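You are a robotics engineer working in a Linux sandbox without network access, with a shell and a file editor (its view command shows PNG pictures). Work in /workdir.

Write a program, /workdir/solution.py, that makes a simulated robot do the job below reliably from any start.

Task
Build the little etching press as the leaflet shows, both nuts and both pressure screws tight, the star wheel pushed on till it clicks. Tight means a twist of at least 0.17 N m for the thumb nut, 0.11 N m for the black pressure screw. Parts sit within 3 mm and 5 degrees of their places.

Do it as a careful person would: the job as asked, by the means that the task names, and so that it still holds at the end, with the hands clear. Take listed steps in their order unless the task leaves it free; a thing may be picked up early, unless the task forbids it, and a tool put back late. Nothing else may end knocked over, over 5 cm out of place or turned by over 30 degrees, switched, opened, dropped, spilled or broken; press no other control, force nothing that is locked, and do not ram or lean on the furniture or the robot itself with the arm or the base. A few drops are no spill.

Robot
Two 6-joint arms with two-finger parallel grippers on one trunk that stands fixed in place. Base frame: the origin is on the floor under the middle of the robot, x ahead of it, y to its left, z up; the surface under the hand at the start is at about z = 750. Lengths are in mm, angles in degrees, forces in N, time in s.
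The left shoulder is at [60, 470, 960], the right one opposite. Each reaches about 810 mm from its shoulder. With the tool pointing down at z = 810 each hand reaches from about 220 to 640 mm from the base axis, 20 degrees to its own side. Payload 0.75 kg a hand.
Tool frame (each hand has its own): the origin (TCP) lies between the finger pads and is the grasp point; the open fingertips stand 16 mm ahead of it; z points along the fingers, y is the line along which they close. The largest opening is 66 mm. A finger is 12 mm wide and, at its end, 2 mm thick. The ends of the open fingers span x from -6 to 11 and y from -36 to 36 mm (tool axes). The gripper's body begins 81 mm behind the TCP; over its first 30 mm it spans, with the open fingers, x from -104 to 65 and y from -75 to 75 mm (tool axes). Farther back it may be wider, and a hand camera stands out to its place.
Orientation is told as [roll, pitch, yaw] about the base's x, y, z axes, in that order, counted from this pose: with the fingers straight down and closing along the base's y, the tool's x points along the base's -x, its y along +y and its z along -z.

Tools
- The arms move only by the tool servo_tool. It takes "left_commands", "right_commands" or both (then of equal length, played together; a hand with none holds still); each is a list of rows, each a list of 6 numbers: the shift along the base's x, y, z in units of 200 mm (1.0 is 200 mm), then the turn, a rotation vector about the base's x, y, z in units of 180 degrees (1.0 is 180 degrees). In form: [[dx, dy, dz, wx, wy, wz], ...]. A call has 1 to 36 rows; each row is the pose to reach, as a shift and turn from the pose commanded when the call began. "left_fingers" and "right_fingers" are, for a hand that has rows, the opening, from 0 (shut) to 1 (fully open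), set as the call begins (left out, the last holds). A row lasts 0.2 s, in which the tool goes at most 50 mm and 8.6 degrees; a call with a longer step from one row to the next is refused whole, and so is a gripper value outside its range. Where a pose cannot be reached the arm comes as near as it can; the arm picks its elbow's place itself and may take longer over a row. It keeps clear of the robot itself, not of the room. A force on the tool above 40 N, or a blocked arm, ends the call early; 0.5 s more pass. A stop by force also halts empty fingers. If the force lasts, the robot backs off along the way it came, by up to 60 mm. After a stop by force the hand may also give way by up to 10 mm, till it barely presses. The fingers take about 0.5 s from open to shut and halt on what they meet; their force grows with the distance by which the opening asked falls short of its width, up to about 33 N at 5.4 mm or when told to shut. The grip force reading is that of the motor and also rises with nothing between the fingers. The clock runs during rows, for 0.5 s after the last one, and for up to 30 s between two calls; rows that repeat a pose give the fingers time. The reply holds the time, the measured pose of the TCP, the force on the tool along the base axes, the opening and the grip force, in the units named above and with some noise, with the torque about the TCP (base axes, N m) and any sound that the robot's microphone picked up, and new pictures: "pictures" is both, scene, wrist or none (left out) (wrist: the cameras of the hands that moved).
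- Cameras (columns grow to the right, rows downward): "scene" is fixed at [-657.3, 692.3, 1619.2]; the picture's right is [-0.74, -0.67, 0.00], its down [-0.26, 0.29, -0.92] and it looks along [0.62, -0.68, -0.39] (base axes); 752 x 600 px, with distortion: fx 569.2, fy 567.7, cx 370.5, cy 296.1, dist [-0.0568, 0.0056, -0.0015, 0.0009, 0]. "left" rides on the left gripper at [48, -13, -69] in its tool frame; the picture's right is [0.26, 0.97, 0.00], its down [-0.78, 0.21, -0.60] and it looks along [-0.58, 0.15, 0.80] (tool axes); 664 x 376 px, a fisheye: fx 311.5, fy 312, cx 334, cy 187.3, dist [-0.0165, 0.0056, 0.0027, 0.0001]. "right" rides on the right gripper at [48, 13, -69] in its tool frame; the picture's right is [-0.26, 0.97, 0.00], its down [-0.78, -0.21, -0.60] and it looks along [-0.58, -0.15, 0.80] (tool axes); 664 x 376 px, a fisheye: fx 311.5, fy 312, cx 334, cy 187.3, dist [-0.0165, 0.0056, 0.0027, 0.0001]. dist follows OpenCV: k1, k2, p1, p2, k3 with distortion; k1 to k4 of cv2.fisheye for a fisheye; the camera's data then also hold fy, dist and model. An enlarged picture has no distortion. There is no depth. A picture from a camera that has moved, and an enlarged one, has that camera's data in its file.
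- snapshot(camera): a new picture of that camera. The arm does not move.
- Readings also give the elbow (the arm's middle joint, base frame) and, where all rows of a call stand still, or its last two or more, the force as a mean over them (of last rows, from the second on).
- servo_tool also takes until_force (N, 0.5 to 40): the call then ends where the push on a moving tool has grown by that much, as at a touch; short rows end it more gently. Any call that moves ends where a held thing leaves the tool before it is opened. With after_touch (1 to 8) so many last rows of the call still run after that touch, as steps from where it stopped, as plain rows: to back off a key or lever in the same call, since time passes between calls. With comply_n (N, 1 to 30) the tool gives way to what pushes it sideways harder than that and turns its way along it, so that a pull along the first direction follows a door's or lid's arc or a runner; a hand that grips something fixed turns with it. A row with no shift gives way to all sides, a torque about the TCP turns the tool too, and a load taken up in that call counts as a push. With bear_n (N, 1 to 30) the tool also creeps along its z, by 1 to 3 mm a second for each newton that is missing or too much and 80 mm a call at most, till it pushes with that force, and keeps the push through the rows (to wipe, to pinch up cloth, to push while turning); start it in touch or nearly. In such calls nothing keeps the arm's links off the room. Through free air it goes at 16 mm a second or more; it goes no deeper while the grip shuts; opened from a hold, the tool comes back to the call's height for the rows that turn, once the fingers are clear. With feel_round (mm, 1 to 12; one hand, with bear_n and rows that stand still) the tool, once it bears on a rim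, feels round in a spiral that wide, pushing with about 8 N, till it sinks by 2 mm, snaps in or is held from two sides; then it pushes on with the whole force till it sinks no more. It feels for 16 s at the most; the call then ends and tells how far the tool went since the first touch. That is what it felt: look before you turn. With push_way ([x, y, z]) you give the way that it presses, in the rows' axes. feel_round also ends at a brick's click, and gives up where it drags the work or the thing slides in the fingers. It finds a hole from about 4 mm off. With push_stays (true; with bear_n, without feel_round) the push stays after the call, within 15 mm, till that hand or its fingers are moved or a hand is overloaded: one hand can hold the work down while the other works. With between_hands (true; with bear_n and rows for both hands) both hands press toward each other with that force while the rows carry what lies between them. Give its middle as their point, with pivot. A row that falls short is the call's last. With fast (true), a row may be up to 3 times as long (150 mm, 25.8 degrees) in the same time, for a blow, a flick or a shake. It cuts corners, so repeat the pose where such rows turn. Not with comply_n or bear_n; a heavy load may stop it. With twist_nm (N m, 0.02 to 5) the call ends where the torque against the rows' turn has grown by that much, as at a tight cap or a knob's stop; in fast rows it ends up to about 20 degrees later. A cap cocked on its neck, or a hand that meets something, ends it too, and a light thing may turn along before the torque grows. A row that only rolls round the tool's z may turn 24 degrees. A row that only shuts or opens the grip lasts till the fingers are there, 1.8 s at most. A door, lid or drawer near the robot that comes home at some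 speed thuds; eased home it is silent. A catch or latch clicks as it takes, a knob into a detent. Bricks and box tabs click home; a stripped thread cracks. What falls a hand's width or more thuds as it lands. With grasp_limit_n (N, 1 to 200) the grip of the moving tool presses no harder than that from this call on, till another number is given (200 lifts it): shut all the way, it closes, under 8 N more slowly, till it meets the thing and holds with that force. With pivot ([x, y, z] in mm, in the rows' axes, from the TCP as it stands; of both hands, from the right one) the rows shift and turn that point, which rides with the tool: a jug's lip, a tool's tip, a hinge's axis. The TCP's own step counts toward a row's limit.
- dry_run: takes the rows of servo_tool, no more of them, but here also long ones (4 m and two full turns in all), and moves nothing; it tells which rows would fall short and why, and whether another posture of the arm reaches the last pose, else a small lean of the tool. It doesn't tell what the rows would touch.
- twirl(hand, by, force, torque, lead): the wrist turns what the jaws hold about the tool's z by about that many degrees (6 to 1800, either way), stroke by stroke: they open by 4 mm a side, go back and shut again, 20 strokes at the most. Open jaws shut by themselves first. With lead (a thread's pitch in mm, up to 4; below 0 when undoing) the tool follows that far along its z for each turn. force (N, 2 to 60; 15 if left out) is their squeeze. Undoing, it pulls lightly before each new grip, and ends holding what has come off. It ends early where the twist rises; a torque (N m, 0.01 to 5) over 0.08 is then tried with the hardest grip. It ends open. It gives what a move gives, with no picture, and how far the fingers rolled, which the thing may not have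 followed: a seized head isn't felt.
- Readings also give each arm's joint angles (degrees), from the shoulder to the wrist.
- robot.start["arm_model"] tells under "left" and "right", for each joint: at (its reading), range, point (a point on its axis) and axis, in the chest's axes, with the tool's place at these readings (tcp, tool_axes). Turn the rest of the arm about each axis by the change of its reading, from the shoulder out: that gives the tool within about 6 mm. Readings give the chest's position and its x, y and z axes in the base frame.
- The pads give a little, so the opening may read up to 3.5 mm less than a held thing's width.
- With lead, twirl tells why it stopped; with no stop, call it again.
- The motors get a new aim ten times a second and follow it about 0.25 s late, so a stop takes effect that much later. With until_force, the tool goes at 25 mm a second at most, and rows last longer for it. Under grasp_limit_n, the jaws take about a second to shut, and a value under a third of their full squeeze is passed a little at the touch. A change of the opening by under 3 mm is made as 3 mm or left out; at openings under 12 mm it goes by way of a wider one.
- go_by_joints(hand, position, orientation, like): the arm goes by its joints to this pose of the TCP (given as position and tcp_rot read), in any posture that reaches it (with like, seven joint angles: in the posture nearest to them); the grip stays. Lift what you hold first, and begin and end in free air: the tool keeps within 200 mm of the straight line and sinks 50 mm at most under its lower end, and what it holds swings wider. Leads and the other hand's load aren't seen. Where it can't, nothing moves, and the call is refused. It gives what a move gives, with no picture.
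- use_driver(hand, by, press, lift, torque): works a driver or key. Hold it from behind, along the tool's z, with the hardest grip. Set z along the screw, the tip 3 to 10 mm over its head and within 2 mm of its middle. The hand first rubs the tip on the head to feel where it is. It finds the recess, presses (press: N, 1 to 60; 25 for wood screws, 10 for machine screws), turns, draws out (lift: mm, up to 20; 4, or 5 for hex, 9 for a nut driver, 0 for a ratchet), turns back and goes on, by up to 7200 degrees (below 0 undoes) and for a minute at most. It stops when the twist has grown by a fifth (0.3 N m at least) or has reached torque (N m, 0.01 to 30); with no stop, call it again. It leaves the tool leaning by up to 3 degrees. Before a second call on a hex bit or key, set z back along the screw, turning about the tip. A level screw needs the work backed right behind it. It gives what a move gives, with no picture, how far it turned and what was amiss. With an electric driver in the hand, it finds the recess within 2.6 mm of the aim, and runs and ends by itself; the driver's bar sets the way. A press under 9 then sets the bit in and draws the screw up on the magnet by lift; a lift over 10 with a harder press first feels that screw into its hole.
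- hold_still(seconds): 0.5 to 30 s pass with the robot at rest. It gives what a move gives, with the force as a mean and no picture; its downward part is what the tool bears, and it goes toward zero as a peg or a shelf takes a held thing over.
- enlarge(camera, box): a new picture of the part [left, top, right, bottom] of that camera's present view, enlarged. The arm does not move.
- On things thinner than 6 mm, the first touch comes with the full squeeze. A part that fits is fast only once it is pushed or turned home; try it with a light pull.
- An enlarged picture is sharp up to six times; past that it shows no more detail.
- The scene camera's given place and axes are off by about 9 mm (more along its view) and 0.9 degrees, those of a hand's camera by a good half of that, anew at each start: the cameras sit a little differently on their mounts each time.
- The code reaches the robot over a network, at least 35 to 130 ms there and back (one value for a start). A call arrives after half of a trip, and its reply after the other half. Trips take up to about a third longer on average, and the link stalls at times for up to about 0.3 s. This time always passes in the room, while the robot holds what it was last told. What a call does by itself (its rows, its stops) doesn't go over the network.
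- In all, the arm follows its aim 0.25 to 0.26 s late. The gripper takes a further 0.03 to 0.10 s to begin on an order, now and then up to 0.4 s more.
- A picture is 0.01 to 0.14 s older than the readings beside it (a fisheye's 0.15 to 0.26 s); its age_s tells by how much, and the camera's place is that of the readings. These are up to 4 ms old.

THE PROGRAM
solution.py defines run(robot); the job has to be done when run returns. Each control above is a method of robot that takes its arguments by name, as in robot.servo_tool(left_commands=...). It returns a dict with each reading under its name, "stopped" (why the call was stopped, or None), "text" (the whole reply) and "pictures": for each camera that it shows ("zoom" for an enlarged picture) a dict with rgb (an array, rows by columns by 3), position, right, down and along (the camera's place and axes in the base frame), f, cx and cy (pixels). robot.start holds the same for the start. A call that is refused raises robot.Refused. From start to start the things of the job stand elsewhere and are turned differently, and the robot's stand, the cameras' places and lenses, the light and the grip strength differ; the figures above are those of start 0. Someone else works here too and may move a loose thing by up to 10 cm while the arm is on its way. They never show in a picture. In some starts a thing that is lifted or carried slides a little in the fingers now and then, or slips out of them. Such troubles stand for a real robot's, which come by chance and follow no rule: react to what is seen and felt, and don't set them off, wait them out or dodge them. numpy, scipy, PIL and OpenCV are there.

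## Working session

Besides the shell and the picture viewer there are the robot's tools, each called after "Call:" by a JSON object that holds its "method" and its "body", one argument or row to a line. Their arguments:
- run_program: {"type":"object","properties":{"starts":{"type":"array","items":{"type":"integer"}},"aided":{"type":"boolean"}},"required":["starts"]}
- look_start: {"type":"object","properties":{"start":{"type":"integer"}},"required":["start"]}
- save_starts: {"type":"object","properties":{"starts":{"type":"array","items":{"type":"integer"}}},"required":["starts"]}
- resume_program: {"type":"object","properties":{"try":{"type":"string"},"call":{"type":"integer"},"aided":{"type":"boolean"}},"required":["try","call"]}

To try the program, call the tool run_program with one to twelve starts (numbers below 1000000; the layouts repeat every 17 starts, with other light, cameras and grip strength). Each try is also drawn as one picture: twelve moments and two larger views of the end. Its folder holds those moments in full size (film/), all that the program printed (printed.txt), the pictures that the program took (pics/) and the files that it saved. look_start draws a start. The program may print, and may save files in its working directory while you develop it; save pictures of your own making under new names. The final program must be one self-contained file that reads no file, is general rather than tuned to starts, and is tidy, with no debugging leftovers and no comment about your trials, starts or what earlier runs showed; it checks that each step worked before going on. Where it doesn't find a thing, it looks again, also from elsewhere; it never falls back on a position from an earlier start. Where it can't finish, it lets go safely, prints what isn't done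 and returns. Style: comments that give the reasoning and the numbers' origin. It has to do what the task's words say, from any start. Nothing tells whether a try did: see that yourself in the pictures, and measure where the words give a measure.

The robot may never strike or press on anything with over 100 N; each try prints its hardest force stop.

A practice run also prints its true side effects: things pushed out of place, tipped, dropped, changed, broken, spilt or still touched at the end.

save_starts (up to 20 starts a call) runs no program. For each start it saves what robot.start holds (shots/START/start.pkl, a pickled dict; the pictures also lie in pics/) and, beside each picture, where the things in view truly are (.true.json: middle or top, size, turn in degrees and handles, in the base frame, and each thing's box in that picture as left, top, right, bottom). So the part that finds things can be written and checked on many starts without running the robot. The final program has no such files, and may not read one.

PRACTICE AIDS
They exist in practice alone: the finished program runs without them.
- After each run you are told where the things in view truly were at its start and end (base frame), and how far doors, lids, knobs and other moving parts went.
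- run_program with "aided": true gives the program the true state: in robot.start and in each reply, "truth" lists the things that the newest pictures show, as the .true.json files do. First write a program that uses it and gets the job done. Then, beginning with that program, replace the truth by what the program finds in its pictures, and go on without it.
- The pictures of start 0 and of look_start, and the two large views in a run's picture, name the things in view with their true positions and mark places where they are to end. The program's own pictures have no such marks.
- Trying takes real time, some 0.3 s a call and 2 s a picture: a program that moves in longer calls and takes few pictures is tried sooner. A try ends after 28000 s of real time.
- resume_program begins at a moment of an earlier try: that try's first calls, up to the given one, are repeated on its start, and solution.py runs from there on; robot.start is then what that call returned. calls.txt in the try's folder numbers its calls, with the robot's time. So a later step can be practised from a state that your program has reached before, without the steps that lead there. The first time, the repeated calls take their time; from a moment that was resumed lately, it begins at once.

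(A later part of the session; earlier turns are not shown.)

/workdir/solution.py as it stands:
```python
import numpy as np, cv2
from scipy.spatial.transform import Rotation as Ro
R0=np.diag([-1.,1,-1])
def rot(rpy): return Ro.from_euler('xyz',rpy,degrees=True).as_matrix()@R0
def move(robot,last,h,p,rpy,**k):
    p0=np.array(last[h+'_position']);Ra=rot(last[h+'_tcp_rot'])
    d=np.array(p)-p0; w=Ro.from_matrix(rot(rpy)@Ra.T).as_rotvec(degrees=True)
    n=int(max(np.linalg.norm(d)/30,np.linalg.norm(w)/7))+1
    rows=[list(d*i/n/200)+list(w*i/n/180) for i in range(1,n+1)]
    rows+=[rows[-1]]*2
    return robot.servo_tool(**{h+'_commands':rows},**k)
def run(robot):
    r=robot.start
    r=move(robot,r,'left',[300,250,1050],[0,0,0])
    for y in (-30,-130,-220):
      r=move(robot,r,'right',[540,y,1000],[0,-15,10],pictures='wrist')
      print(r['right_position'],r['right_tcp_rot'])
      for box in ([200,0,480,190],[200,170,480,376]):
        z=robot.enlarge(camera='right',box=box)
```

View /tmp/a.png

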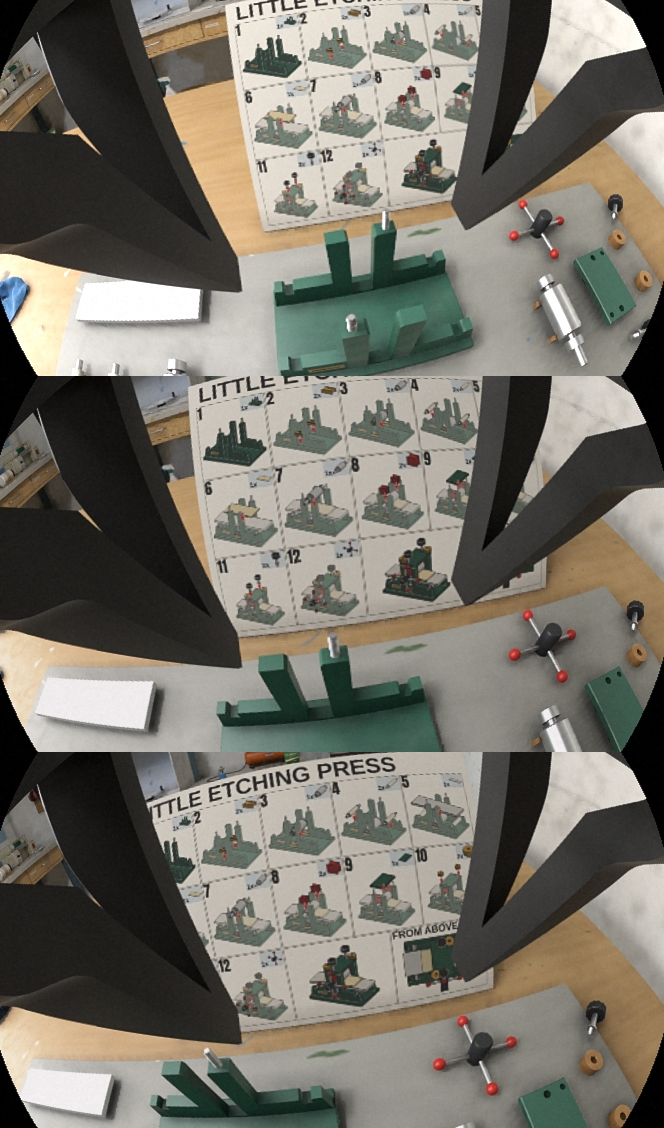

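```bash
cd /workdir; python3 - <<'E'
s=open('solution.py').read()
s=s[:s.index('def run')]+'''
def run(robot):
    r=robot.start
    r=move(robot,r,'left',[300,250,1050],[0,0,0])
    r=move(robot,r,'right',[540,-130,1000],[0,-15,10])
    r=move(robot,r,'right',[540,-130,990],[0,-15,10],pictures='wrist')
    def z(cx,cy,h=56,name=''):
        cx,cy=664-cx,376-cy
        cy=min(max(cy,h),376-h)
        p=robot.enlarge(camera='right',box=[cx-h,cy-h,cx+h,cy+h])['pictures']['zoom']
        cv2.imwrite('leaf_%s.png'%name,p['rgb'][::-1,::-1,::-1])
    z(236,60,48,'01');z(305,50,48,'02');z(380,42,48,'03');z(445,38,48,'04')
    z(245,135,48,'06');z(318,125,48,'07');z(392,118,48,'08');z(258,215,48,'11');z(325,208,48,'12');z(412,195,56,'13')
    r=move(robot,r,'right',[540,-260,1000],[0,-15,10],pictures='wrist')
    z(385,65,50,'05');z(335,138,50,'09');z(405,132,50,'10');z(385,215,56,'14')
'''
open('solution.py','w').write(s)
E
```

```text
(no output)
```

Call:
{"method": "run_program", "body": {
  "starts": [0]
}}

```text
start 0: the program ran to its end; ended at 10 s after 18 calls; force stops 0; side effects: none; picture: runs/004_start0/film.png
truly, at the start (base frame, mm): short bearing block middle [449.0, 49.0, 766.0], turned -59.0 degrees; tall bearing block middle [352.0, 3.0, 773.0], turned 55.0 degrees; guide roller middle [480.0, 190.0, 775.0], turned -90.0 degrees; short bearing block middle [378.0, 246.0, 766.0], turned 168.0 degrees; tall bearing block middle [437.0, -532.0, 763.0], turned 170.0 degrees; guide roller middle [480.0, 255.0, 775.0], turned -90.0 degrees; lower roller middle [485.0, 100.0, 782.0], turned -90.0 degrees; long-shafted roller middle [484.0, -300.0, 782.0], turned -90.0 degrees; little press bed middle [610.0, 180.0, 773.0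], turned -90.0 degrees; felt pad middle [385.0, -100.0, 772.0], turned -90.0 degrees; crosshead middle [500.0, -395.0, 773.0], turned -90.0 degrees; thumb nut middle [363.0, -420.0, 767.0], turned 47.0 degrees; thumb nut middle [365.0, -319.0, 767.0], turned 104.0 degrees; black pressure screw middle [417.0, -415.0, 774.0], turned 58.0 degrees; black pressure screw middle [594.0, -508.0, 774.0], turned 44.0 degrees; little star wheel middle [612.0, -345.0, 778.0], turned -90.0 degrees
truly, at the end (base frame, mm): short bearing block middle [449.0, 49.0, 766.0], turned -59.0 degrees; tall bearing block middle [352.0, 3.0, 773.0], turned 55.0 degrees; guide roller middle [480.0, 190.0, 775.0], turned -90.0 degrees; short bearing block middle [378.0, 246.0, 766.0], turned 168.0 degrees; tall bearing block middle [437.0, -532.0, 763.0], turned 170.0 degrees; guide roller middle [480.0, 255.0, 775.0], turned -90.0 degrees; lower roller middle [485.0, 100.0, 782.0], turned -90.0 degrees; long-shafted roller middle [484.0, -300.0, 782.0], turned -90.0 degrees; little press bed middle [610.0, 180.0, 773.0], turned -90.0 degrees; felt pad middle [385.0, -100.0, 772.0], turned -90.0 degrees; crosshead middle [500.0, -395.0, 773.0], turned -90.0 degrees; thumb nut middle [363.0, -420.0, 767.0], turned 47.0 degrees; thumb nut middle [365.0, -319.0, 767.0], turned 104.0 degrees; black pressure screw middle [417.0, -415.0, 774.0], turned 58.0 degrees; black pressure screw middle [594.0, -508.0, 774.0], turned 44.0 degrees; little star wheel middle [612.0, -345.0, 778.0], turned -90.0 degrees
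```

```bash
cd /workdir; ls runs/004_start0 .; python3 - <<'E'
import cv2,glob,numpy as np
fs=sorted(glob.glob('runs/004_start0/leaf*.png')+glob.glob('runs/004_start0/*/leaf*.png'))
print(fs)
I=[cv2.resize(cv2.imread(f),(500,500),interpolation=cv2.INTER_AREA) for f in fs]
cv2.imwrite('/tmp/a.png',np.vstack([np.hstack(I[0:3]),np.hstack(I[3:6])]))
cv2.imwrite('/tmp/b.png',np.vstack([np.hstack(I[6:9]),np.hstack(I[9:12])]))
cv2.imwrite('/tmp/c.png',np.hstack([cv2.imread(f) for f in fs[12:]]))
E
```

```text
.:
pics
runs
shots
solution.py
start0

runs/004_start0:
calls.txt
film
film.png
leaf_01.png
leaf_02.png
leaf_03.png
leaf_04.png
leaf_05.png
leaf_06.png
leaf_07.png
leaf_08.png
leaf_09.png
leaf_10.png
leaf_11.png
leaf_12.png
leaf_13.png
leaf_14.png
pics
printed.txt
solution.py
['runs/004_start0/leaf_01.png', 'runs/004_start0/leaf_02.png', 'runs/004_start0/leaf_03.png', 'runs/004_start0/leaf_04.png', 'runs/004_start0/leaf_05.png', 'runs/004_start0/leaf_06.png', 'runs/004_start0/leaf_07.png', 'runs/004_start0/leaf_08.png', 'runs/004_start0/leaf_09.png', 'runs/004_start0/leaf_10.png', 'runs/004_start0/leaf_11.png', 'runs/004_start0/leaf_12.png', 'runs/004_start0/leaf_13.png', 'runs/004_start0/leaf_14.png']
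```

View /tmp/a.png

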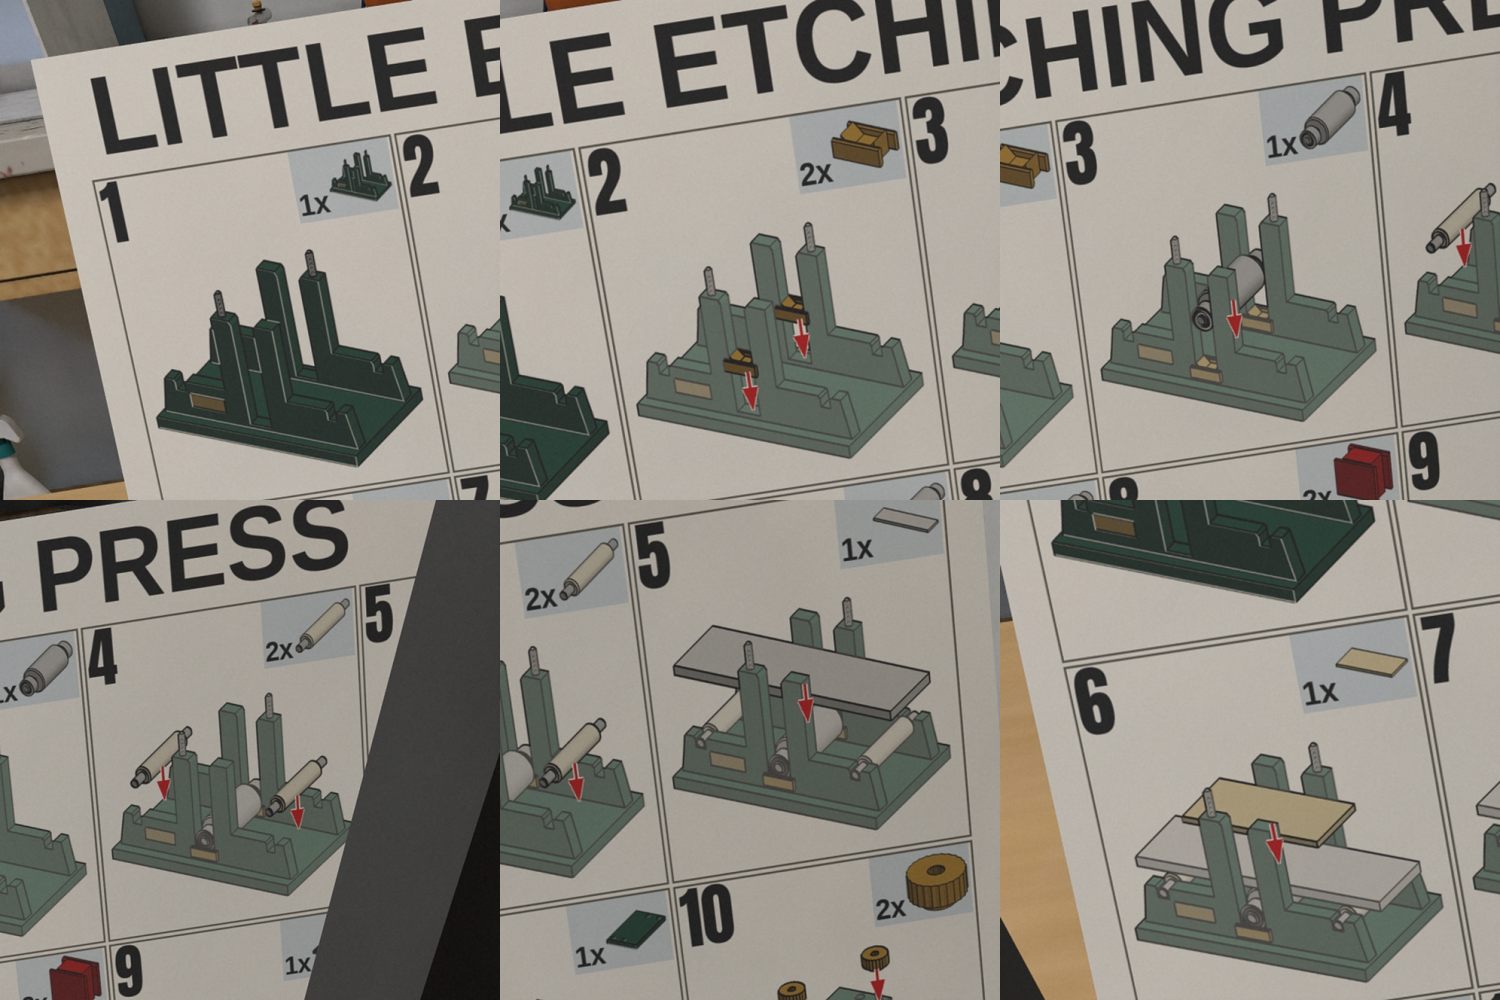

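View /tmp/b.png

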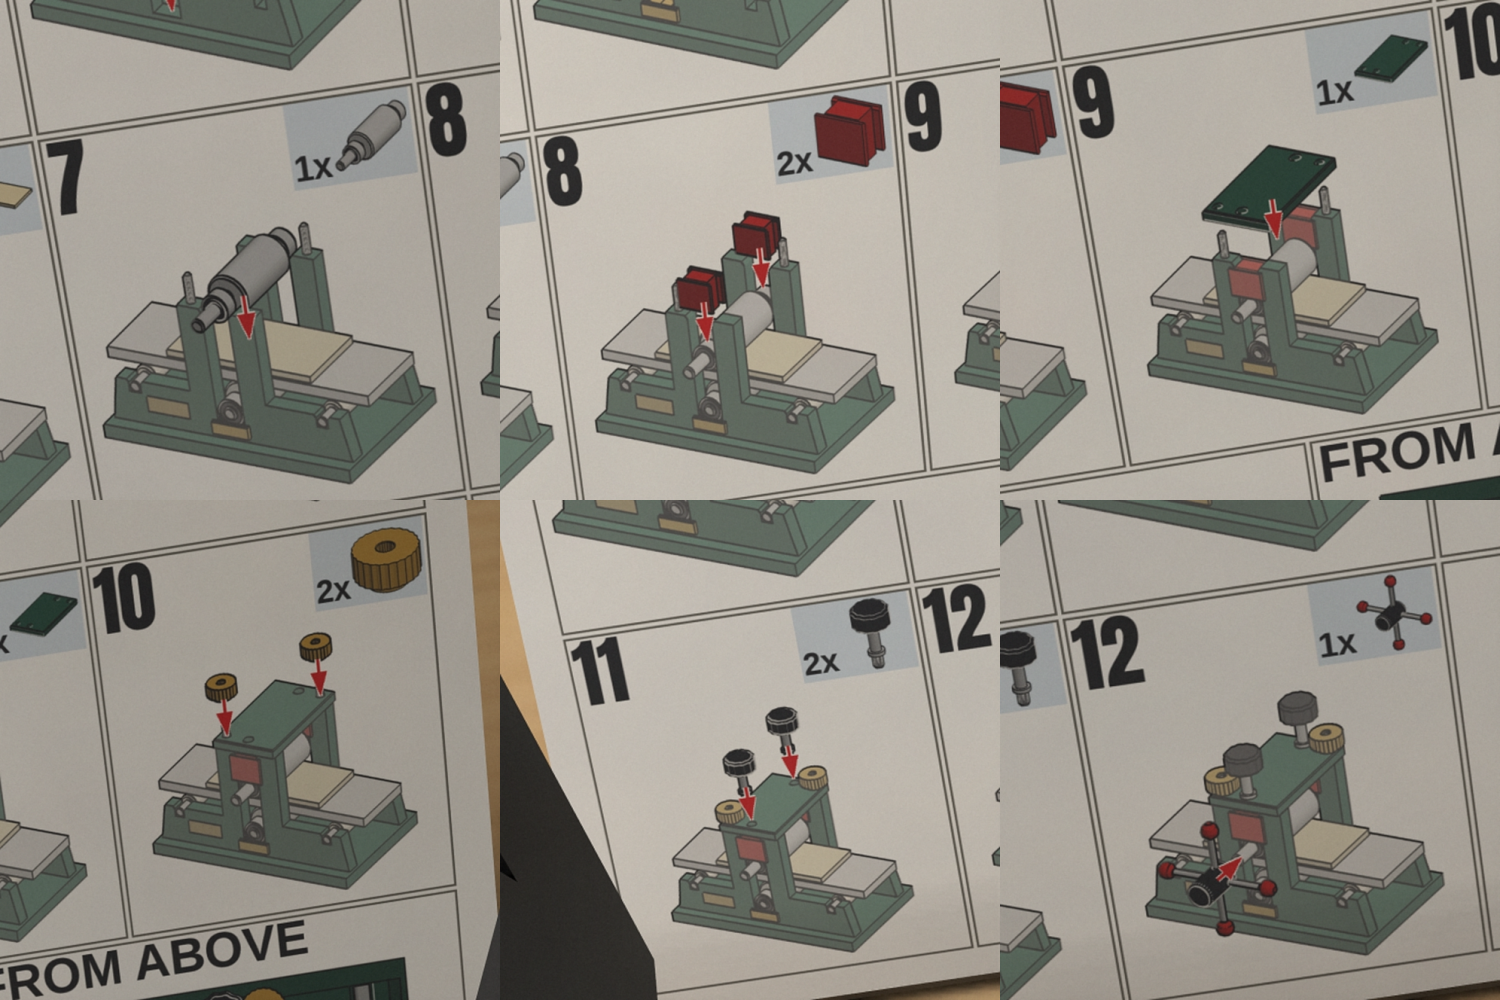

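View /tmp/c.png

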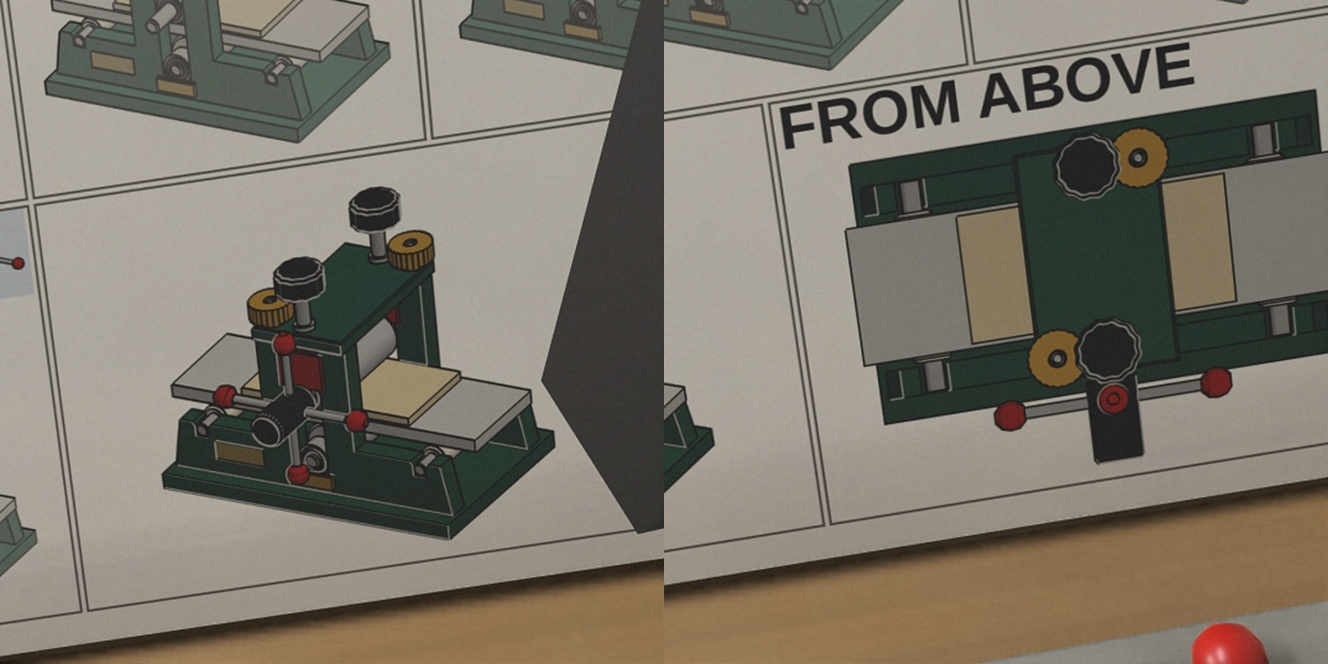

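```bash
mkdir -p /workdir/dev; cd /workdir
cat > solution.py <<'E'
import numpy as np, cv2, pickle, os, time
from scipy.spatial.transform import Rotation as Ro
R0=np.diag([-1.,1,-1])
def rot(rpy): return Ro.from_euler('xyz',rpy,degrees=True).as_matrix()@R0
LOG=[]
def run(robot):
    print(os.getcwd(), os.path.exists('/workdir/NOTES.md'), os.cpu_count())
    r=robot.start
    h='right'
    st={'p':np.array(r[h+'_position']),'R':rot(r[h+'_tcp_rot'])}
    def go(p,rpy=None,hold=1,tag='',step=30):
        R=st['R'] if rpy is None else rot(rpy)
        d=np.array(p)-st['p']; w=Ro.from_matrix(R@st['R'].T).as_rotvec(degrees=True)
        n=int(max(np.linalg.norm(d)/step,np.linalg.norm(w)/7))+1
        rows=[list(d*i/n/200)+list(w*i/n/180) for i in range(1,n+1)]
        rows+=[rows[-1]]*hold
        r=robot.servo_tool(right_commands=rows)
        st['p']=np.array(p,float); st['R']=R
        LOG.append((tag,st['p'].copy(),R.copy(),{k:v for k,v in r.items() if k!='pictures'}))
        return r
    t0=time.time()
    print(robot.dry_run(right_commands=[[0,0,0,0,0,0]])['text'])
    print(robot.dry_run(right_commands=[[1,1,-1,0,0,0],[2,1,-1,0,0,0]])['text'])
    c=np.array([450.,-200,920])
    go(c,[0,0,0],tag='go')
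    for k in range(3): go(c,tag='hold',hold=5)
    for ax in range(3):
        for v in list(range(1,16))+list(range(14,-16,-1))+list(range(-14,1)):
            p=c.copy();p[ax]+=v*1.5
            go(p,tag='ax%d'%ax)
    for ax in range(3):
        for v in list(range(1,9))+list(range(7,-9,-1))+list(range(-7,1)):
            a=np.zeros(3);a[ax]=v*0.5
            go(c,a,tag='rot%d'%ax)
    rng=np.random.default_rng(0)
    for k in range(40):
        go([rng.uniform(280,480),rng.uniform(-500,-150),rng.uniform(880,1000)],[rng.uniform(-15,15),rng.uniform(-20,15),rng.uniform(-60,90)],tag='rand')
    print(time.time()-t0)
    pickle.dump((robot.start['arm_model'],robot.start['chest position'],LOG),open('log.pkl','wb'))
E
```

```text
(no output)
```

Call:
{"method": "run_program", "body": {
  "starts": [0]
}}

```text
start 0: the program ran to its end; ended at 398 s after 322 calls; force stops 0; side effects: none; picture: runs/005_start0/film.png
truly, at the start (base frame, mm): short bearing block middle [449.0, 49.0, 766.0], turned -59.0 degrees; tall bearing block middle [352.0, 3.0, 773.0], turned 55.0 degrees; guide roller middle [480.0, 190.0, 775.0], turned -90.0 degrees; short bearing block middle [378.0, 246.0, 766.0], turned 168.0 degrees; tall bearing block middle [437.0, -532.0, 763.0], turned 170.0 degrees; guide roller middle [480.0, 255.0, 775.0], turned -90.0 degrees; lower roller middle [485.0, 100.0, 782.0], turned -90.0 degrees; long-shafted roller middle [484.0, -300.0, 782.0], turned -90.0 degrees; little press bed middle [610.0, 180.0, 773.0], turned -90.0 degrees; felt pad middle [385.0, -100.0, 772.0], turned -90.0 degrees; crosshead middle [500.0, -395.0, 773.0], turned -90.0 degrees; thumb nut middle [363.0, -420.0, 767.0], turned 47.0 degrees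; thumb nut middle [365.0, -319.0, 767.0], turned 104.0 degrees; black pressure screw middle [417.0, -415.0, 774.0], turned 58.0 degrees; black pressure screw middle [594.0, -508.0, 774.0], turned 44.0 degrees; little star wheel middle [612.0, -345.0, 778.0], turned -90.0 degrees
truly, at the end (base frame, mm): short bearing block middle [449.0, 49.0, 766.0], turned -59.0 degrees; tall bearing block middle [352.0, 3.0, 773.0], turned 55.0 degrees; guide roller middle [480.0, 190.0, 775.0], turned -90.0 degrees; short bearing block middle [378.0, 246.0, 766.0], turned 168.0 degrees; tall bearing block middle [437.0, -532.0, 763.0], turned 170.0 degrees; guide roller middle [480.0, 255.0, 775.0], turned -90.0 degrees; lower roller middle [485.0, 100.0, 782.0], turned -90.0 degrees; long-shafted roller middle [484.0, -300.0, 782.0], turned -90.0 degrees; little press bed middle [610.0, 180.0, 773.0], turned -90.0 degrees; felt pad middle [385.0, -100.0, 772.0], turned -90.0 degrees; crosshead middle [500.0, -395.0, 773.0], turned -90.0 degrees; thumb nut middle [363.0, -420.0, 767.0], turned 47.0 degrees; thumb nut middle [365.0, -319.0, 767.0], turned 104.0 degrees; black pressure screw middle [417.0, -415.0, 774.0], turned 58.0 degrees; little star wheel middle [612.0, -345.0, 778.0], turned -90.0 degrees; little press work board middle [500.0, -100.0, 763.0], turned -90.0 degrees
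/workdir/runs/005_start0 True 2
every row is in reach
right hand would fall short: row 1, 2 (row 1: the arm is stretched; short by 75.0 mm and 0.0 degrees; no clear posture reaches the last pose from here)
325.7678153514862
```

```bash
cd /workdir; head -c 3000 runs/005_start0/printed.txt; python3 -c "import matplotlib; print(matplotlib.__version__)"; pip list 2>/dev/null
```

```text
/workdir/runs/005_start0 True 2
every row is in reach
right hand would fall short: row 1, 2 (row 1: the arm is stretched; short by 75.0 mm and 0.0 degrees; no clear posture reaches the last pose from here)
325.7678153514862Traceback (most recent call last):
  File "<string>", line 1, in <module>
    import matplotlib; print(matplotlib.__version__)
    ^^^^^^^^^^^^^^^^^
ModuleNotFoundError: No module named 'matplotlib'
```

```bash
cd /workdir; cat > dev/kin0.py <<'E'
import numpy as np, pickle
from scipy.spatial.transform import Rotation as Ro
R0=np.diag([-1.,1,-1])
def rot(rpy): return Ro.from_euler('xyz',rpy,degrees=True).as_matrix()@R0
J=[0,1,3,4,5,6]
def fk(m,q):
    R=np.eye(3);t=np.zeros(3)
    for k,j in enumerate(J):
        a=np.array(m['axis'][j]);a=a/np.linalg.norm(a);p=np.array(m['point'][j])
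        Rj=Ro.from_rotvec(a*np.radians(q[k]-m['at'][j])).as_matrix()
        t=t+R@(p-Rj@p);R=R@Rj
    return R@np.array(m['tcp'])+t+[0,0,960], R@np.array(m['tool_axes']).T
def ik(m,p,R,q):
    q=np.array(q,float)
    for it in range(10):
        def e(q):
            a,b=fk(m,q);return np.r_[a-p,Ro.from_matrix(b@R.T).as_rotvec(degrees=True)]
        e0=e(q);Jm=np.array([(e(q+1e-3*v)-e0)/1e-3 for v in np.eye(6)]).T
        q-=np.linalg.solve(Jm,e0)
        if np.abs(e0).max()<1e-4:break
    return q
E
python3 - <<'E'
import sys;sys.path.insert(0,'dev')
from kin0 import *
np.set_printoptions(precision=2,suppress=True,linewidth=200)
am,ch,L=pickle.load(open('runs/005_start0/log.pkl','rb'));m=am['right']
for i,(tag,p,R,r) in enumerate(L):
    q=np.array(r['right_joint angles'])[J]
    pf,Rf=fk(m,q)
    qc=ik(m,p,R,q); qm=ik(m,np.array(r['right_position']),rot(r['right_tcp_rot']),q)
    if tag in('go','hold') or (tag in('ax0','ax2') and i%2==0) :
        print(tag,p,np.array(r['right_position'])-p,np.array(r['right_tcp_rot']),'dq',qm-qc,'F',np.array(r['right_wrist_force']))
E
```

```text
go [ 450. -200.  920.] [-4.3  0.3 -1.8] [-0.1  0.3  0. ] dq [ 0.29 -0.34  0.92  0.09 -0.28  0.26] F [-5.3 -3.2 -0.4]
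hold [ 450. -200.  920.] [-4.   0.4 -1.6] [0.  0.2 0. ] dq [ 0.27 -0.39  0.96  0.12 -0.4   0.23] F [-5.5 -2.1 -0.6]
hold [ 450. -200.  920.] [-3.7  0.4 -1.7] [0.  0.2 0. ] dq [ 0.25 -0.33  0.89  0.12 -0.39  0.21] F [-5.4 -2.8 -0.9]
hold [ 450. -200.  920.] [-3.5  0.5 -1.6] [0.  0.2 0. ] dq [ 0.24 -0.3   0.81  0.12 -0.35  0.21] F [-3.9 -2.3 -0.4]
ax0 [ 451.5 -200.   920. ] [-4.7  0.1 -1.8] [0.  0.2 0. ] dq [ 0.29 -0.52  1.22  0.12 -0.53  0.25] F [-5.9 -4.1 -0.1]
ax0 [ 454.5 -200.   920. ] [-4.5  0.  -1.9] [0.  0.2 0. ] dq [ 0.26 -0.5   1.21  0.12 -0.54  0.23] F [-6.7 -3.5 -1.4]
ax0 [ 457.5 -200.   920. ] [-4.3 -1.  -2.3] [0.  0.2 0. ] dq [ 0.14 -0.57  1.4   0.12 -0.66  0.11] F [-6.8 -4.2 -1.3]
ax0 [ 460.5 -200.   920. ] [-5.6 -0.7 -1.7] [0.  0.2 0. ] dq [ 0.26 -0.78  1.64  0.12 -0.69  0.23] F [-5.3 -3.6 -1.6]
ax0 [ 463.5 -200.   920. ] [-4.9 -1.2 -1.8] [0.  0.2 0. ] dq [ 0.16 -0.73  1.57  0.12 -0.68  0.13] F [-6.2 -3.6 -1.5]
ax0 [ 466.5 -200.   920. ] [-5.   0.4 -2.3] [0.  0.2 0. ] dq [ 0.32 -0.55  1.38  0.12 -0.66  0.29] F [-6.3 -3.5 -1.6]
ax0 [ 469.5 -200.   920. ] [-4.4  0.2 -2.2] [0.  0.2 0. ] dq [ 0.26 -0.49  1.26  0.11 -0.6   0.23] F [-5.8 -4.  -0.3]
ax0 [ 472.5 -200.   920. ] [-5.3  0.2 -1.8] [0.  0.2 0.1] dq [ 0.31 -0.67  1.48  0.11 -0.65  0.19] F [-6.5 -4.1 -0.8]
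ax0 [ 469.5 -200.   920. ] [-2.1  0.2 -1.9] [0.  0.2 0. ] dq [ 0.11 -0.12  0.57  0.11 -0.29  0.08] F [-0.3  0.5  0.9]
ax0 [ 466.5 -200.   920. ] [-1.2 -1.2 -6.5] [-0.2  0.5  0. ] dq [-0.08  0.38  0.65  0.11 -0.5  -0.11] F [ 5.7  3.9 -0.2]
ax0 [ 463.5 -200.   920. ] [ -0.5  -2.8 -10. ] [-0.4  1.   0. ] dq [-0.33  0.89  0.5   0.22 -0.33 -0.4 ] F [ 8.2  3.9 -0.5]
ax0 [ 460.5 -200.   920. ] [ -1.1  -3.1 -10.2] [-0.4  1.   0.2] dq [-0.32  0.77  0.74  0.23 -0.46 -0.59] F [ 7.3  4.5 -1.1]
ax0 [ 457.5 -200.   920. ] [-0.5 -3.4 -9.6] [-0.4  1.   0.2] dq [-0.4   0.81  0.57  0.23 -0.32 -0.66] F [ 6.7  3.2 -0.1]
ax0 [ 454.5 -200.   920. ] [-1.1 -3.1 -9.6] [-0.4  0.9  0.1] dq [-0.31  0.69  0.77  0.18 -0.49 -0.46] F [ 6.8  3.2 -0.9]
ax0 [ 451.5 -200.   920. ] [-0.5 -2.6 -9.5] [-0.4  0.9  0.1] dq [-0.3   0.84  0.51  0.18 -0.38 -0.45] F [ 7.   4.  -1.1]
ax0 [ 448.5 -200.   920. ] [ 0.1 -2.2 -9.2] [-0.4  0.9  0.1] dq [-0.3   0.96  0.26  0.19 -0.25 -0.46] F [ 7.3  4.5 -1.7]
ax0 [ 445.5 -200.   920. ] [-0.8 -2.9 -9.1] [-0.4  0.9  0.1] dq [-0.31  0.74  0.61  0.19 -0.38 -0.47] F [6.2 4.3 0.3]
ax0 [ 442.5 -200.   920. ] [ 0.3 -1.9 -8.9] [-0.4  0.9  0.1] dq [-0.29  1.01  0.13  0.19 -0.17 -0.45] F [ 7.6  3.8 -1. ]
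ax0 [ 439.5 -200.   920. ] [ 0.7 -2.7 -8.7] [-0.4  0.9  0.1] dq [-0.4   0.97  0.16  0.2  -0.17 -0.56] F [ 5.5  3.4 -1. ]
ax0 [ 436.5 -200.   920. ] [-0.6 -3.  -8.4] [-0.4  0.9  0.2] dq [-0.34  0.73  0.51  0.2  -0.27 -0.61] F [ 6.4  3.9 -0.4]
ax0 [ 433.5 -200.   920. ] [ 0.  -3.1 -7.8] [-0.3  0.8  0.2] dq [-0.41  0.68  0.47  0.23 -0.33 -0.68] F [6.  4.  0.5]
ax0 [ 430.5 -200.   920. ] [ 0.3 -1.8 -8.1] [-0.4  0.8  0.1] dq [-0.27  0.92  0.15  0.15 -0.19 -0.42] F [ 6.2  4.4 -0.1]
ax0 [ 427.5 -200.   920. ] [-0.5 -2.5 -7.9] [-0.4  0.8  0.1] dq [-0.28  0.72  0.45  0.15 -0.28 -0.43] F [ 6.5  3.7 -1.7]
ax0 [ 430.5 -200.   920. ] [-3.7 -2.4 -7.4] [-0.4  0.8  0.1] dq [-0.03  0.22  1.15  0.15 -0.48 -0.19] F [-2.1 -1.1 -1.3]
ax0 [ 433.5 -200.   920. ] [-5.2 -1.4 -4.7] [-0.2  0.6  0.1] dq [ 0.16 -0.26  1.36  0.2  -0.5  -0.01] F [-3.1 -2.1 -1.8]
ax0 [ 436.5 -200.   920. ] [-4.5 -0.6 -1. ] [0.1 0.2 0. ] dq [ 0.18 -0.62  1.2   0.21 -0.48  0.12] F [-5.7 -3.2 -0.5]
ax0 [ 439.5 -200.   920. ] [-5.2 -1.4 -1.2] [0.  0.3 0. ] dq [ 0.16 -0.72  1.4   0.18 -0.44  0.1 ] F [-5.4 -3.5 -1.8]
ax0 [ 442.5 -200.   920. ] [-5.2 -0.5 -0.3] [0.1 0.2 0. ] dq [ 0.23 -0.77  1.31  0.21 -0.44  0.17] F [-5.  -3.1 -0.3]
ax0 [ 445.5 -200.   920. ] [-6.  -0.6 -0.7] [0.1 0.2 0. ] dq [ 0.28 -0.89  1.59  0.21 -0.59  0.22] F [-6.2 -2.9 -0.3]
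ax0 [ 448.5 -200.   920. ] [-5.9 -0.2 -1.3] [0.1 0.2 0. ] dq [ 0.31 -0.8   1.57  0.21 -0.66  0.25] F [-5.9 -2.9 -1.5]
ax2 [ 450.  -200.   921.5] [-2.7 -3.6 -2.4] [0.  0.3 0.1] dq [-0.25 -0.52  1.33  0.18 -0.56 -0.4 ] F [-4.4 -3.3 -1.2]
ax2 [ 450.  -200.   924.5] [-3.2 -4.1 -4.6] [-0.1  0.6  0.1] dq [-0.3  -0.33  1.46  0.27 -0.58 -0.47] F [-3.3 -4.  -1.6]
ax2 [ 450.  -200.   927.5] [-2.8 -3.4 -5.1] [-0.1  0.6  0.1] dq [-0.26 -0.18  1.3   0.27 -0.57 -0.43] F [-3.8 -1.3 -0.4]
ax2 [ 450.  -200.   930.5] [-2.8 -3.5 -6.8] [-0.2  0.7  0.1] dq [-0.25 -0.01  1.37  0.24 -0.66 -0.42] F [-2.1 -2.4 -1.7]
ax2 [ 450.  -200.   933.5] [-3.1 -3.2 -8.1] [-0.3  0.8  0.1] dq [-0.19  0.12  1.4   0.21 -0.69 -0.35] F [ 0.3 -0.1 -1.5]
ax2 [ 450.  -200.   936.5] [-2.6 -3.3 -7.9] [-0.4  0.9  0.1] dq [-0.23  0.26  1.13  0.18 -0.43 -0.37] F [-1.7 -0.6 -1.6]
ax2 [ 450.  -200.   939.5] [-2.7 -3.1 -9.2] [-0.4  1.   0.1] dq [-0.22  0.38  1.2   0.24 -0.53 -0.38] F [-1.5 -0.7 -2. ]
ax2 [ 450.  -200.   942.5] [ -3.2  -3.2 -11.2] [-0.5  1.1  0.1] dq [-0.19  0.47  1.45  0.21 -0.72 -0.34] F [-0.8 -0.1 -2.1]
ax2 [ 450.  -200.   939.5] [-2.7 -2.7 -7.9] [-0.4  0.9  0.1] dq [-0.16  0.3   1.07  0.18 -0.4  -0.31] F [ 1.8  1.7 -0.2]
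ax2 [ 450.  -200.   936.5] [-1.5 -2.1 -4.7] [-0.2  0.6  0.1] dq [-0.18  0.17  0.66  0.18 -0.21 -0.32] F [2.7 1.2 0.3]
ax2 [ 450.  -200.   933.5] [-0.4 -1.  -1.7] [0.1 0.2 0.1] dq [-0.15 -0.02  0.37  0.2  -0.24 -0.3 ] F [2.5 1.6 1. ]
ax2 [ 450.  -200.   930.5] [-0.7 -1.3 -1.7] [0.2 0.1 0.1] dq [-0.17 -0.19  0.65  0.23 -0.49 -0.33] F [1.7 0.5 0.8]
ax2 [ 450.  -200.   927.5] [-1.4 -1.9 -1.4] [0.1 0.2 0.1] dq [-0.18 -0.29  0.75  0.2  -0.35 -0.33] F [3.5 1.7 0.5]
ax2 [ 450.  -200.   924.5] [-1.  -1.4  0.4] [0.3 0.  0.1] dq [-0.18 -0.45  0.66  0.26 -0.38 -0.34] F [0.2 1.  1.5]
ax2 [ 450.  -200.   921.5] [-0.7 -1.3  1.8] [ 0.4 -0.2  0.1] dq [-0.17 -0.62  0.65  0.23 -0.43 -0.34] F [1.5 0.9 2.1]
ax2 [ 450.  -200.   918.5] [-0.9 -1.2  2.4] [ 0.4 -0.2  0.1] dq [-0.15 -0.67  0.63  0.23 -0.35 -0.31] F [ 0.1 -0.3  1.8]
ax2 [ 450.  -200.   915.5] [-0.6 -0.9  2.8] [ 0.4 -0.3  0.1] dq [-0.12 -0.67  0.55  0.17 -0.35 -0.27] F [0.8 0.5 2. ]
ax2 [ 450.  -200.   912.5] [-0.1 -0.7  2.6] [ 0.4 -0.3  0.1] dq [-0.13 -0.56  0.41  0.17 -0.32 -0.28] F [ 0.1 -0.2  1.6]
ax2 [ 450.  -200.   909.5] [-0.1 -0.5  3.1] [ 0.5 -0.3  0.1] dq [-0.15 -0.61  0.39  0.26 -0.31 -0.32] F [0.6 0.8 2.5]
ax2 [ 450.  -200.   906.5] [-0.7 -1.   1.6] [ 0.4 -0.2  0.1] dq [-0.14 -0.57  0.63  0.23 -0.45 -0.32] F [1.  1.1 1.2]
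ax2 [ 450.  -200.   903.5] [-0.8 -1.   3.1] [ 0.4 -0.3  0.1] dq [-0.11 -0.74  0.61  0.17 -0.34 -0.27] F [0.5 0.1 1.3]
ax2 [ 450.  -200.   900.5] [-0.6 -0.7  2.7] [ 0.4 -0.3  0.1] dq [-0.1  -0.65  0.54  0.17 -0.37 -0.25] F [ 1.  -0.6  1.6]
ax2 [ 450.  -200.   897.5] [-1.  -1.   1.9] [ 0.4 -0.2  0.1] dq [-0.12 -0.64  0.69  0.23 -0.44 -0.3 ] F [-0.6  0.2  1.4]
ax2 [ 450.  -200.   900.5] [-1.8 -1.7 -1.4] [0.2 0.  0.1] dq [-0.12 -0.44  1.02  0.18 -0.69 -0.27] F [-1.1  0.1 -0.2]
ax2 [ 450.  -200.   903.5] [-2.9 -2.1 -4.3] [0.  0.4 0.1] dq [-0.11 -0.17  1.16  0.24 -0.66 -0.29] F [ 0.  -0.4  0.1]
ax2 [ 450.  -200.   906.5] [-4.3 -3.2 -6.7] [-0.3  0.8  0.1] dq [-0.11 -0.03  1.41  0.22 -0.55 -0.28] F [-2.3 -1.6 -2.2]
ax2 [ 450.  -200.   909.5] [-4.2 -3.5 -8.4] [-0.4  0.9  0.1] dq [-0.14  0.14  1.46  0.19 -0.63 -0.3 ] F [-2.5 -0.9 -2.1]
ax2 [ 450.  -200.   912.5] [-4.2 -3.2 -9. ] [-0.5  1.   0.1] dq [-0.1   0.29  1.33  0.16 -0.52 -0.25] F [-2.  -1.5 -3. ]
ax2 [ 450.  -200.   915.5] [ -3.9  -3.  -10.4] [-0.5  1.1  0.1] dq [-0.12  0.49  1.29  0.22 -0.58 -0.29] F [-0.6 -1.4 -2.2]
ax2 [ 450.  -200.   918.5] [ -4.6  -3.3 -12.8] [-0.6  1.3  0.1] dq [-0.11  0.63  1.54  0.25 -0.75 -0.3 ] F [ 0.3  0.5 -2.8]
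```

```bash
cd /workdir; cat > dev/ex.py <<'E'
import numpy as np, cv2, pickle, os, time
from scipy.spatial.transform import Rotation as Ro
R0=np.diag([-1.,1,-1])
def rot(rpy): return Ro.from_euler('xyz',rpy,degrees=True).as_matrix()@R0
def fishproj(c,P):
    P=np.atleast_2d(P)-c['position'];x,y,z=P@c['right'],P@c['down'],P@c['along']
    r=np.hypot(x,y);th=np.arctan2(r,z);k=c['dist']
    td=th*(1+k[0]*th**2+k[1]*th**4+k[2]*th**6+k[3]*th**8)
    return np.c_[c['cx']+c['f']*td*x/r,c['cy']+c['fy']*td*y/r]
class Ex:
    def __init__(s,robot):
        s.robot=robot;s.r=robot.start;s.log=[]
        s.cmd={h:(np.array(s.r[h+'_position']),rot(s.r[h+'_tcp_rot'])) for h in('left','right')}
        s.cam={}
    def go(s,h,p,rpy=None,hold=1,step=30,**k):
        p0,Ra=s.cmd[h]
        R=Ra if rpy is None else (rot(rpy) if np.size(rpy)==3 else rpy)
        d=np.array(p)-p0; w=Ro.from_matrix(R@Ra.T).as_rotvec(degrees=True)
        n=int(max(np.linalg.norm(d)/step,np.linalg.norm(w)/7.5))+1
        rows=[list(d*i/n/200)+list(w*i/n/180) for i in range(1,n+1)]
        rows+=[rows[-1]]*hold
        t=s.robot.dry_run(**{h+'_commands':rows})['text']
        if 'every row' not in t: print('SKIP',p,rpy,t); return None
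        s.r=s.robot.servo_tool(**{h+'_commands':rows},**k)
        if s.r['stopped']: print('STOP',s.r['stopped'])
        s.cmd[h]=(np.array(p,float),R)
        return s.r
    def look(s,h,P,dist,rpy,up=8,**k):
        R=rot(rpy);sg=1 if h=='right' else -1
        c=np.array([48,13*sg,-69.]);al=np.array([-.58,-.15*sg,.8]);dn=np.array([-.78,-.21*sg,-.6])
        ray=al*np.cos(np.radians(up))-dn*np.sin(np.radians(up))
        p=np.array(P)-R@(c+ray*dist)
        print('look',P,rpy,p.round())
        return s.go(h,p,rpy,**k)
    def snap(s,h,name):
        c=s.robot.snapshot(camera=h)['pictures'][h];s.cam[h]=c
        s.log.append((name,h,c,{k:v for k,v in s.r.items() if k not in('pictures','text')}))
        return c
    def zoom(s,h,name,box):
        c=s.robot.enlarge(camera=h,box=[int(b) for b in box])['pictures']['zoom']
        s.log.append((name,h,c,{k:v for k,v in s.r.items() if k not in('pictures','text')}))
        return c
    def zoomat(s,h,name,P,half):
        c=s.cam[h];u,v=fishproj(c,P)[0]
        u=np.clip(u,half,664-half);v=np.clip(v,half,376-half)
        return s.zoom(h,name,[u-half,v-half,u+half,v+half])
    def save(s): pickle.dump((s.robot.start['arm_model'],s.log),open('log.pkl','wb'))
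E
cat > solution.py <<'E'
import sys;sys.path.insert(0,'/workdir/dev')
from ex import *
def run(robot):
    e=Ex(robot);h='right'
    e.go('left',[300,300,1050],[0,0,0])
    e.go(h,[350,-200,1020],[0,0,0])
    F=np.array([400,-100,810.])
    views=[([0,0,0],260),([0,25,0],260),([0,-15,0],280),([0,0,45],260),([0,0,90],260),([0,0,135],260),([15,0,90],260),([0,0,20],260),([0,0,-40],260)]
    for i,(rpy,d) in enumerate(views):
        if e.look(h,F,d,rpy) is None: continue
        e.snap(h,'F%d'%i); e.zoomat(h,'F%dz'%i,F,120)
    e.save()
E
```

```text
(no output)
```

Call:
{"method": "run_program", "body": {
  "starts": [3]
}}

```text
start 3: the program ran to its end; ended at 22 s after 37 calls; force stops 0; side effects: none; picture: runs/006_start3/film.png
truly, at the start (base frame, mm): short bearing block middle [386.0, 51.0, 766.0], turned -38.0 degrees; tall bearing block middle [402.0, -533.0, 763.0], turned -4.0 degrees; guide roller middle [380.0, 190.0, 775.0], turned -90.0 degrees; short bearing block middle [303.0, 241.0, 766.0], turned 135.0 degrees; tall bearing block middle [262.0, -461.0, 773.0], turned -70.0 degrees; guide roller middle [380.0, 255.0, 775.0], turned -90.0 degrees; lower roller middle [385.0, 100.0, 782.0], turned -90.0 degrees; long-shafted roller middle [385.0, -300.0, 782.0], turned -90.0 degrees; little press bed middle [510.0, 180.0, 773.0], turned -90.0 degrees; felt pad middle [285.0, -100.0, 772.0], turned -90.0 degrees; crosshead middle [400.0, -395.0, 773.0], turned -90.0 degrees; thumb nut middle [242.0, -226.0, 767.0], turned 60.0 degrees; thumb nut middle [291.0, -191.0, 767.0], turned -103.0 degrees; black pressure screw middle [414.0, -487.0, 775.0], turned 117.0 degrees; black pressure screw middle [536.0,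 -251.0, 775.0], turned -16.0 degrees; little star wheel middle [583.0, -411.0, 771.0], turned 7.0 degrees
truly, at the end (base frame, mm): short bearing block middle [386.0, 51.0, 766.0], turned -38.0 degrees; tall bearing block middle [402.0, -533.0, 763.0], turned -4.0 degrees; guide roller middle [380.0, 190.0, 775.0], turned -90.0 degrees; short bearing block middle [303.0, 241.0, 766.0], turned 135.0 degrees; tall bearing block middle [262.0, -461.0, 773.0], turned -70.0 degrees; guide roller middle [380.0, 255.0, 775.0], turned -90.0 degrees; lower roller middle [385.0, 100.0, 782.0], turned -90.0 degrees; long-shafted roller middle [385.0, -300.0, 782.0], turned -90.0 degrees; little press bed middle [510.0, 180.0, 773.0], turned -90.0 degrees; felt pad middle [285.0, -100.0, 772.0], turned -90.0 degrees; crosshead middle [400.0, -395.0, 773.0], turned -90.0 degrees; thumb nut middle [242.0, -226.0, 767.0], turned 60.0 degrees; thumb nut middle [291.0, -191.0, 767.0], turned -103.0 degrees; black pressure screw middle [414.0, -487.0, 775.0], turned 117.0 degrees; black pressure screw middle [536.0, -251.0, 775.0], turned -16.0 degrees; little star wheel middle [583.0, -411.0, 771.0], turned 7.0 degrees
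look [ 400. -100.  810.] [0, 0, 0] [327. -82. 969.]
look [ 400. -100.  810.] [0, 25, 0] [401. -82. 985.]
SKIP [400.80546518 -81.97839663 984.71587469] [0, 25, 0] right hand would fall short: row 4, 5 (row 4: the arm is stretched; short by 5.0 mm and 2.0 degrees; no clear posture reaches the last pose from here; it does with the tool turned by [27.0, 0.0, -12.0] degrees about the base axes)
look [ 400. -100.  810.] [0, -15, 0] [275. -80. 959.]
look [ 400. -100.  810.] [0, 0, 45] [ 336. -139.  969.]
look [ 400. -100.  810.] [0, 0, 90] [ 382. -173.  969.]
look [ 400. -100.  810.] [0, 0, 135] [ 439. -164.  969.]
look [ 400. -100.  810.] [15, 0, 90] [ 424. -173.  968.]
look [ 400. -100.  810.] [0, 0, 20] [ 325. -108.  969.]
look [ 400. -100.  810.] [0, 0, -40] [356. -39. 969.]
```

```bash
cd /workdir; cat runs/006_start3/printed.txt; cat > dev/mos.py <<'E'
import sys,pickle,cv2,numpy as np,re
def mosaic(I,cols,size=None,out='/tmp/a.png',labels=None):
    if size: I=[cv2.resize(i,(size,int(size*i.shape[0]/i.shape[1])),interpolation=cv2.INTER_AREA) for i in I]
    H=max(i.shape[0] for i in I);W=max(i.shape[1] for i in I)
    M=np.zeros((H*((len(I)+cols-1)//cols),W*cols,3),np.uint8)
    for k,i in enumerate(I):
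        y,x=k//cols*H,k%cols*W
        M[y:y+i.shape[0],x:x+i.shape[1]]=i
        if labels: cv2.putText(M,labels[k],(x+4,y+16),0,0.55,(255,255,0),2)
    cv2.imwrite(out,M[:,:,::-1])
if __name__=='__main__':
    L=pickle.load(open(sys.argv[1]+'/log.pkl','rb'))[1]
    S=[l for l in L if re.fullmatch(sys.argv[2],l[0])]
    mosaic([l[2]['rgb'][::-1,::-1] for l in S],int(sys.argv[3]),int(sys.argv[4]),labels=[l[0] for l in S])
E
python3 dev/mos.py runs/006_start3 'F.z' 3 600
```

```text
look [ 400. -100.  810.] [0, 0, 0] [327. -82. 969.]
look [ 400. -100.  810.] [0, 25, 0] [401. -82. 985.]
SKIP [400.80546518 -81.97839663 984.71587469] [0, 25, 0] right hand would fall short: row 4, 5 (row 4: the arm is stretched; short by 5.0 mm and 2.0 degrees; no clear posture reaches the last pose from here; it does with the tool turned by [27.0, 0.0, -12.0] degrees about the base axes)
look [ 400. -100.  810.] [0, -15, 0] [275. -80. 959.]
look [ 400. -100.  810.] [0, 0, 45] [ 336. -139.  969.]
look [ 400. -100.  810.] [0, 0, 90] [ 382. -173.  969.]
look [ 400. -100.  810.] [0, 0, 135] [ 439. -164.  969.]
look [ 400. -100.  810.] [15, 0, 90] [ 424. -173.  968.]
look [ 400. -100.  810.] [0, 0, 20] [ 325. -108.  969.]
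look [ 400. -100.  810.] [0, 0, -40] [356. -39. 969.]
```

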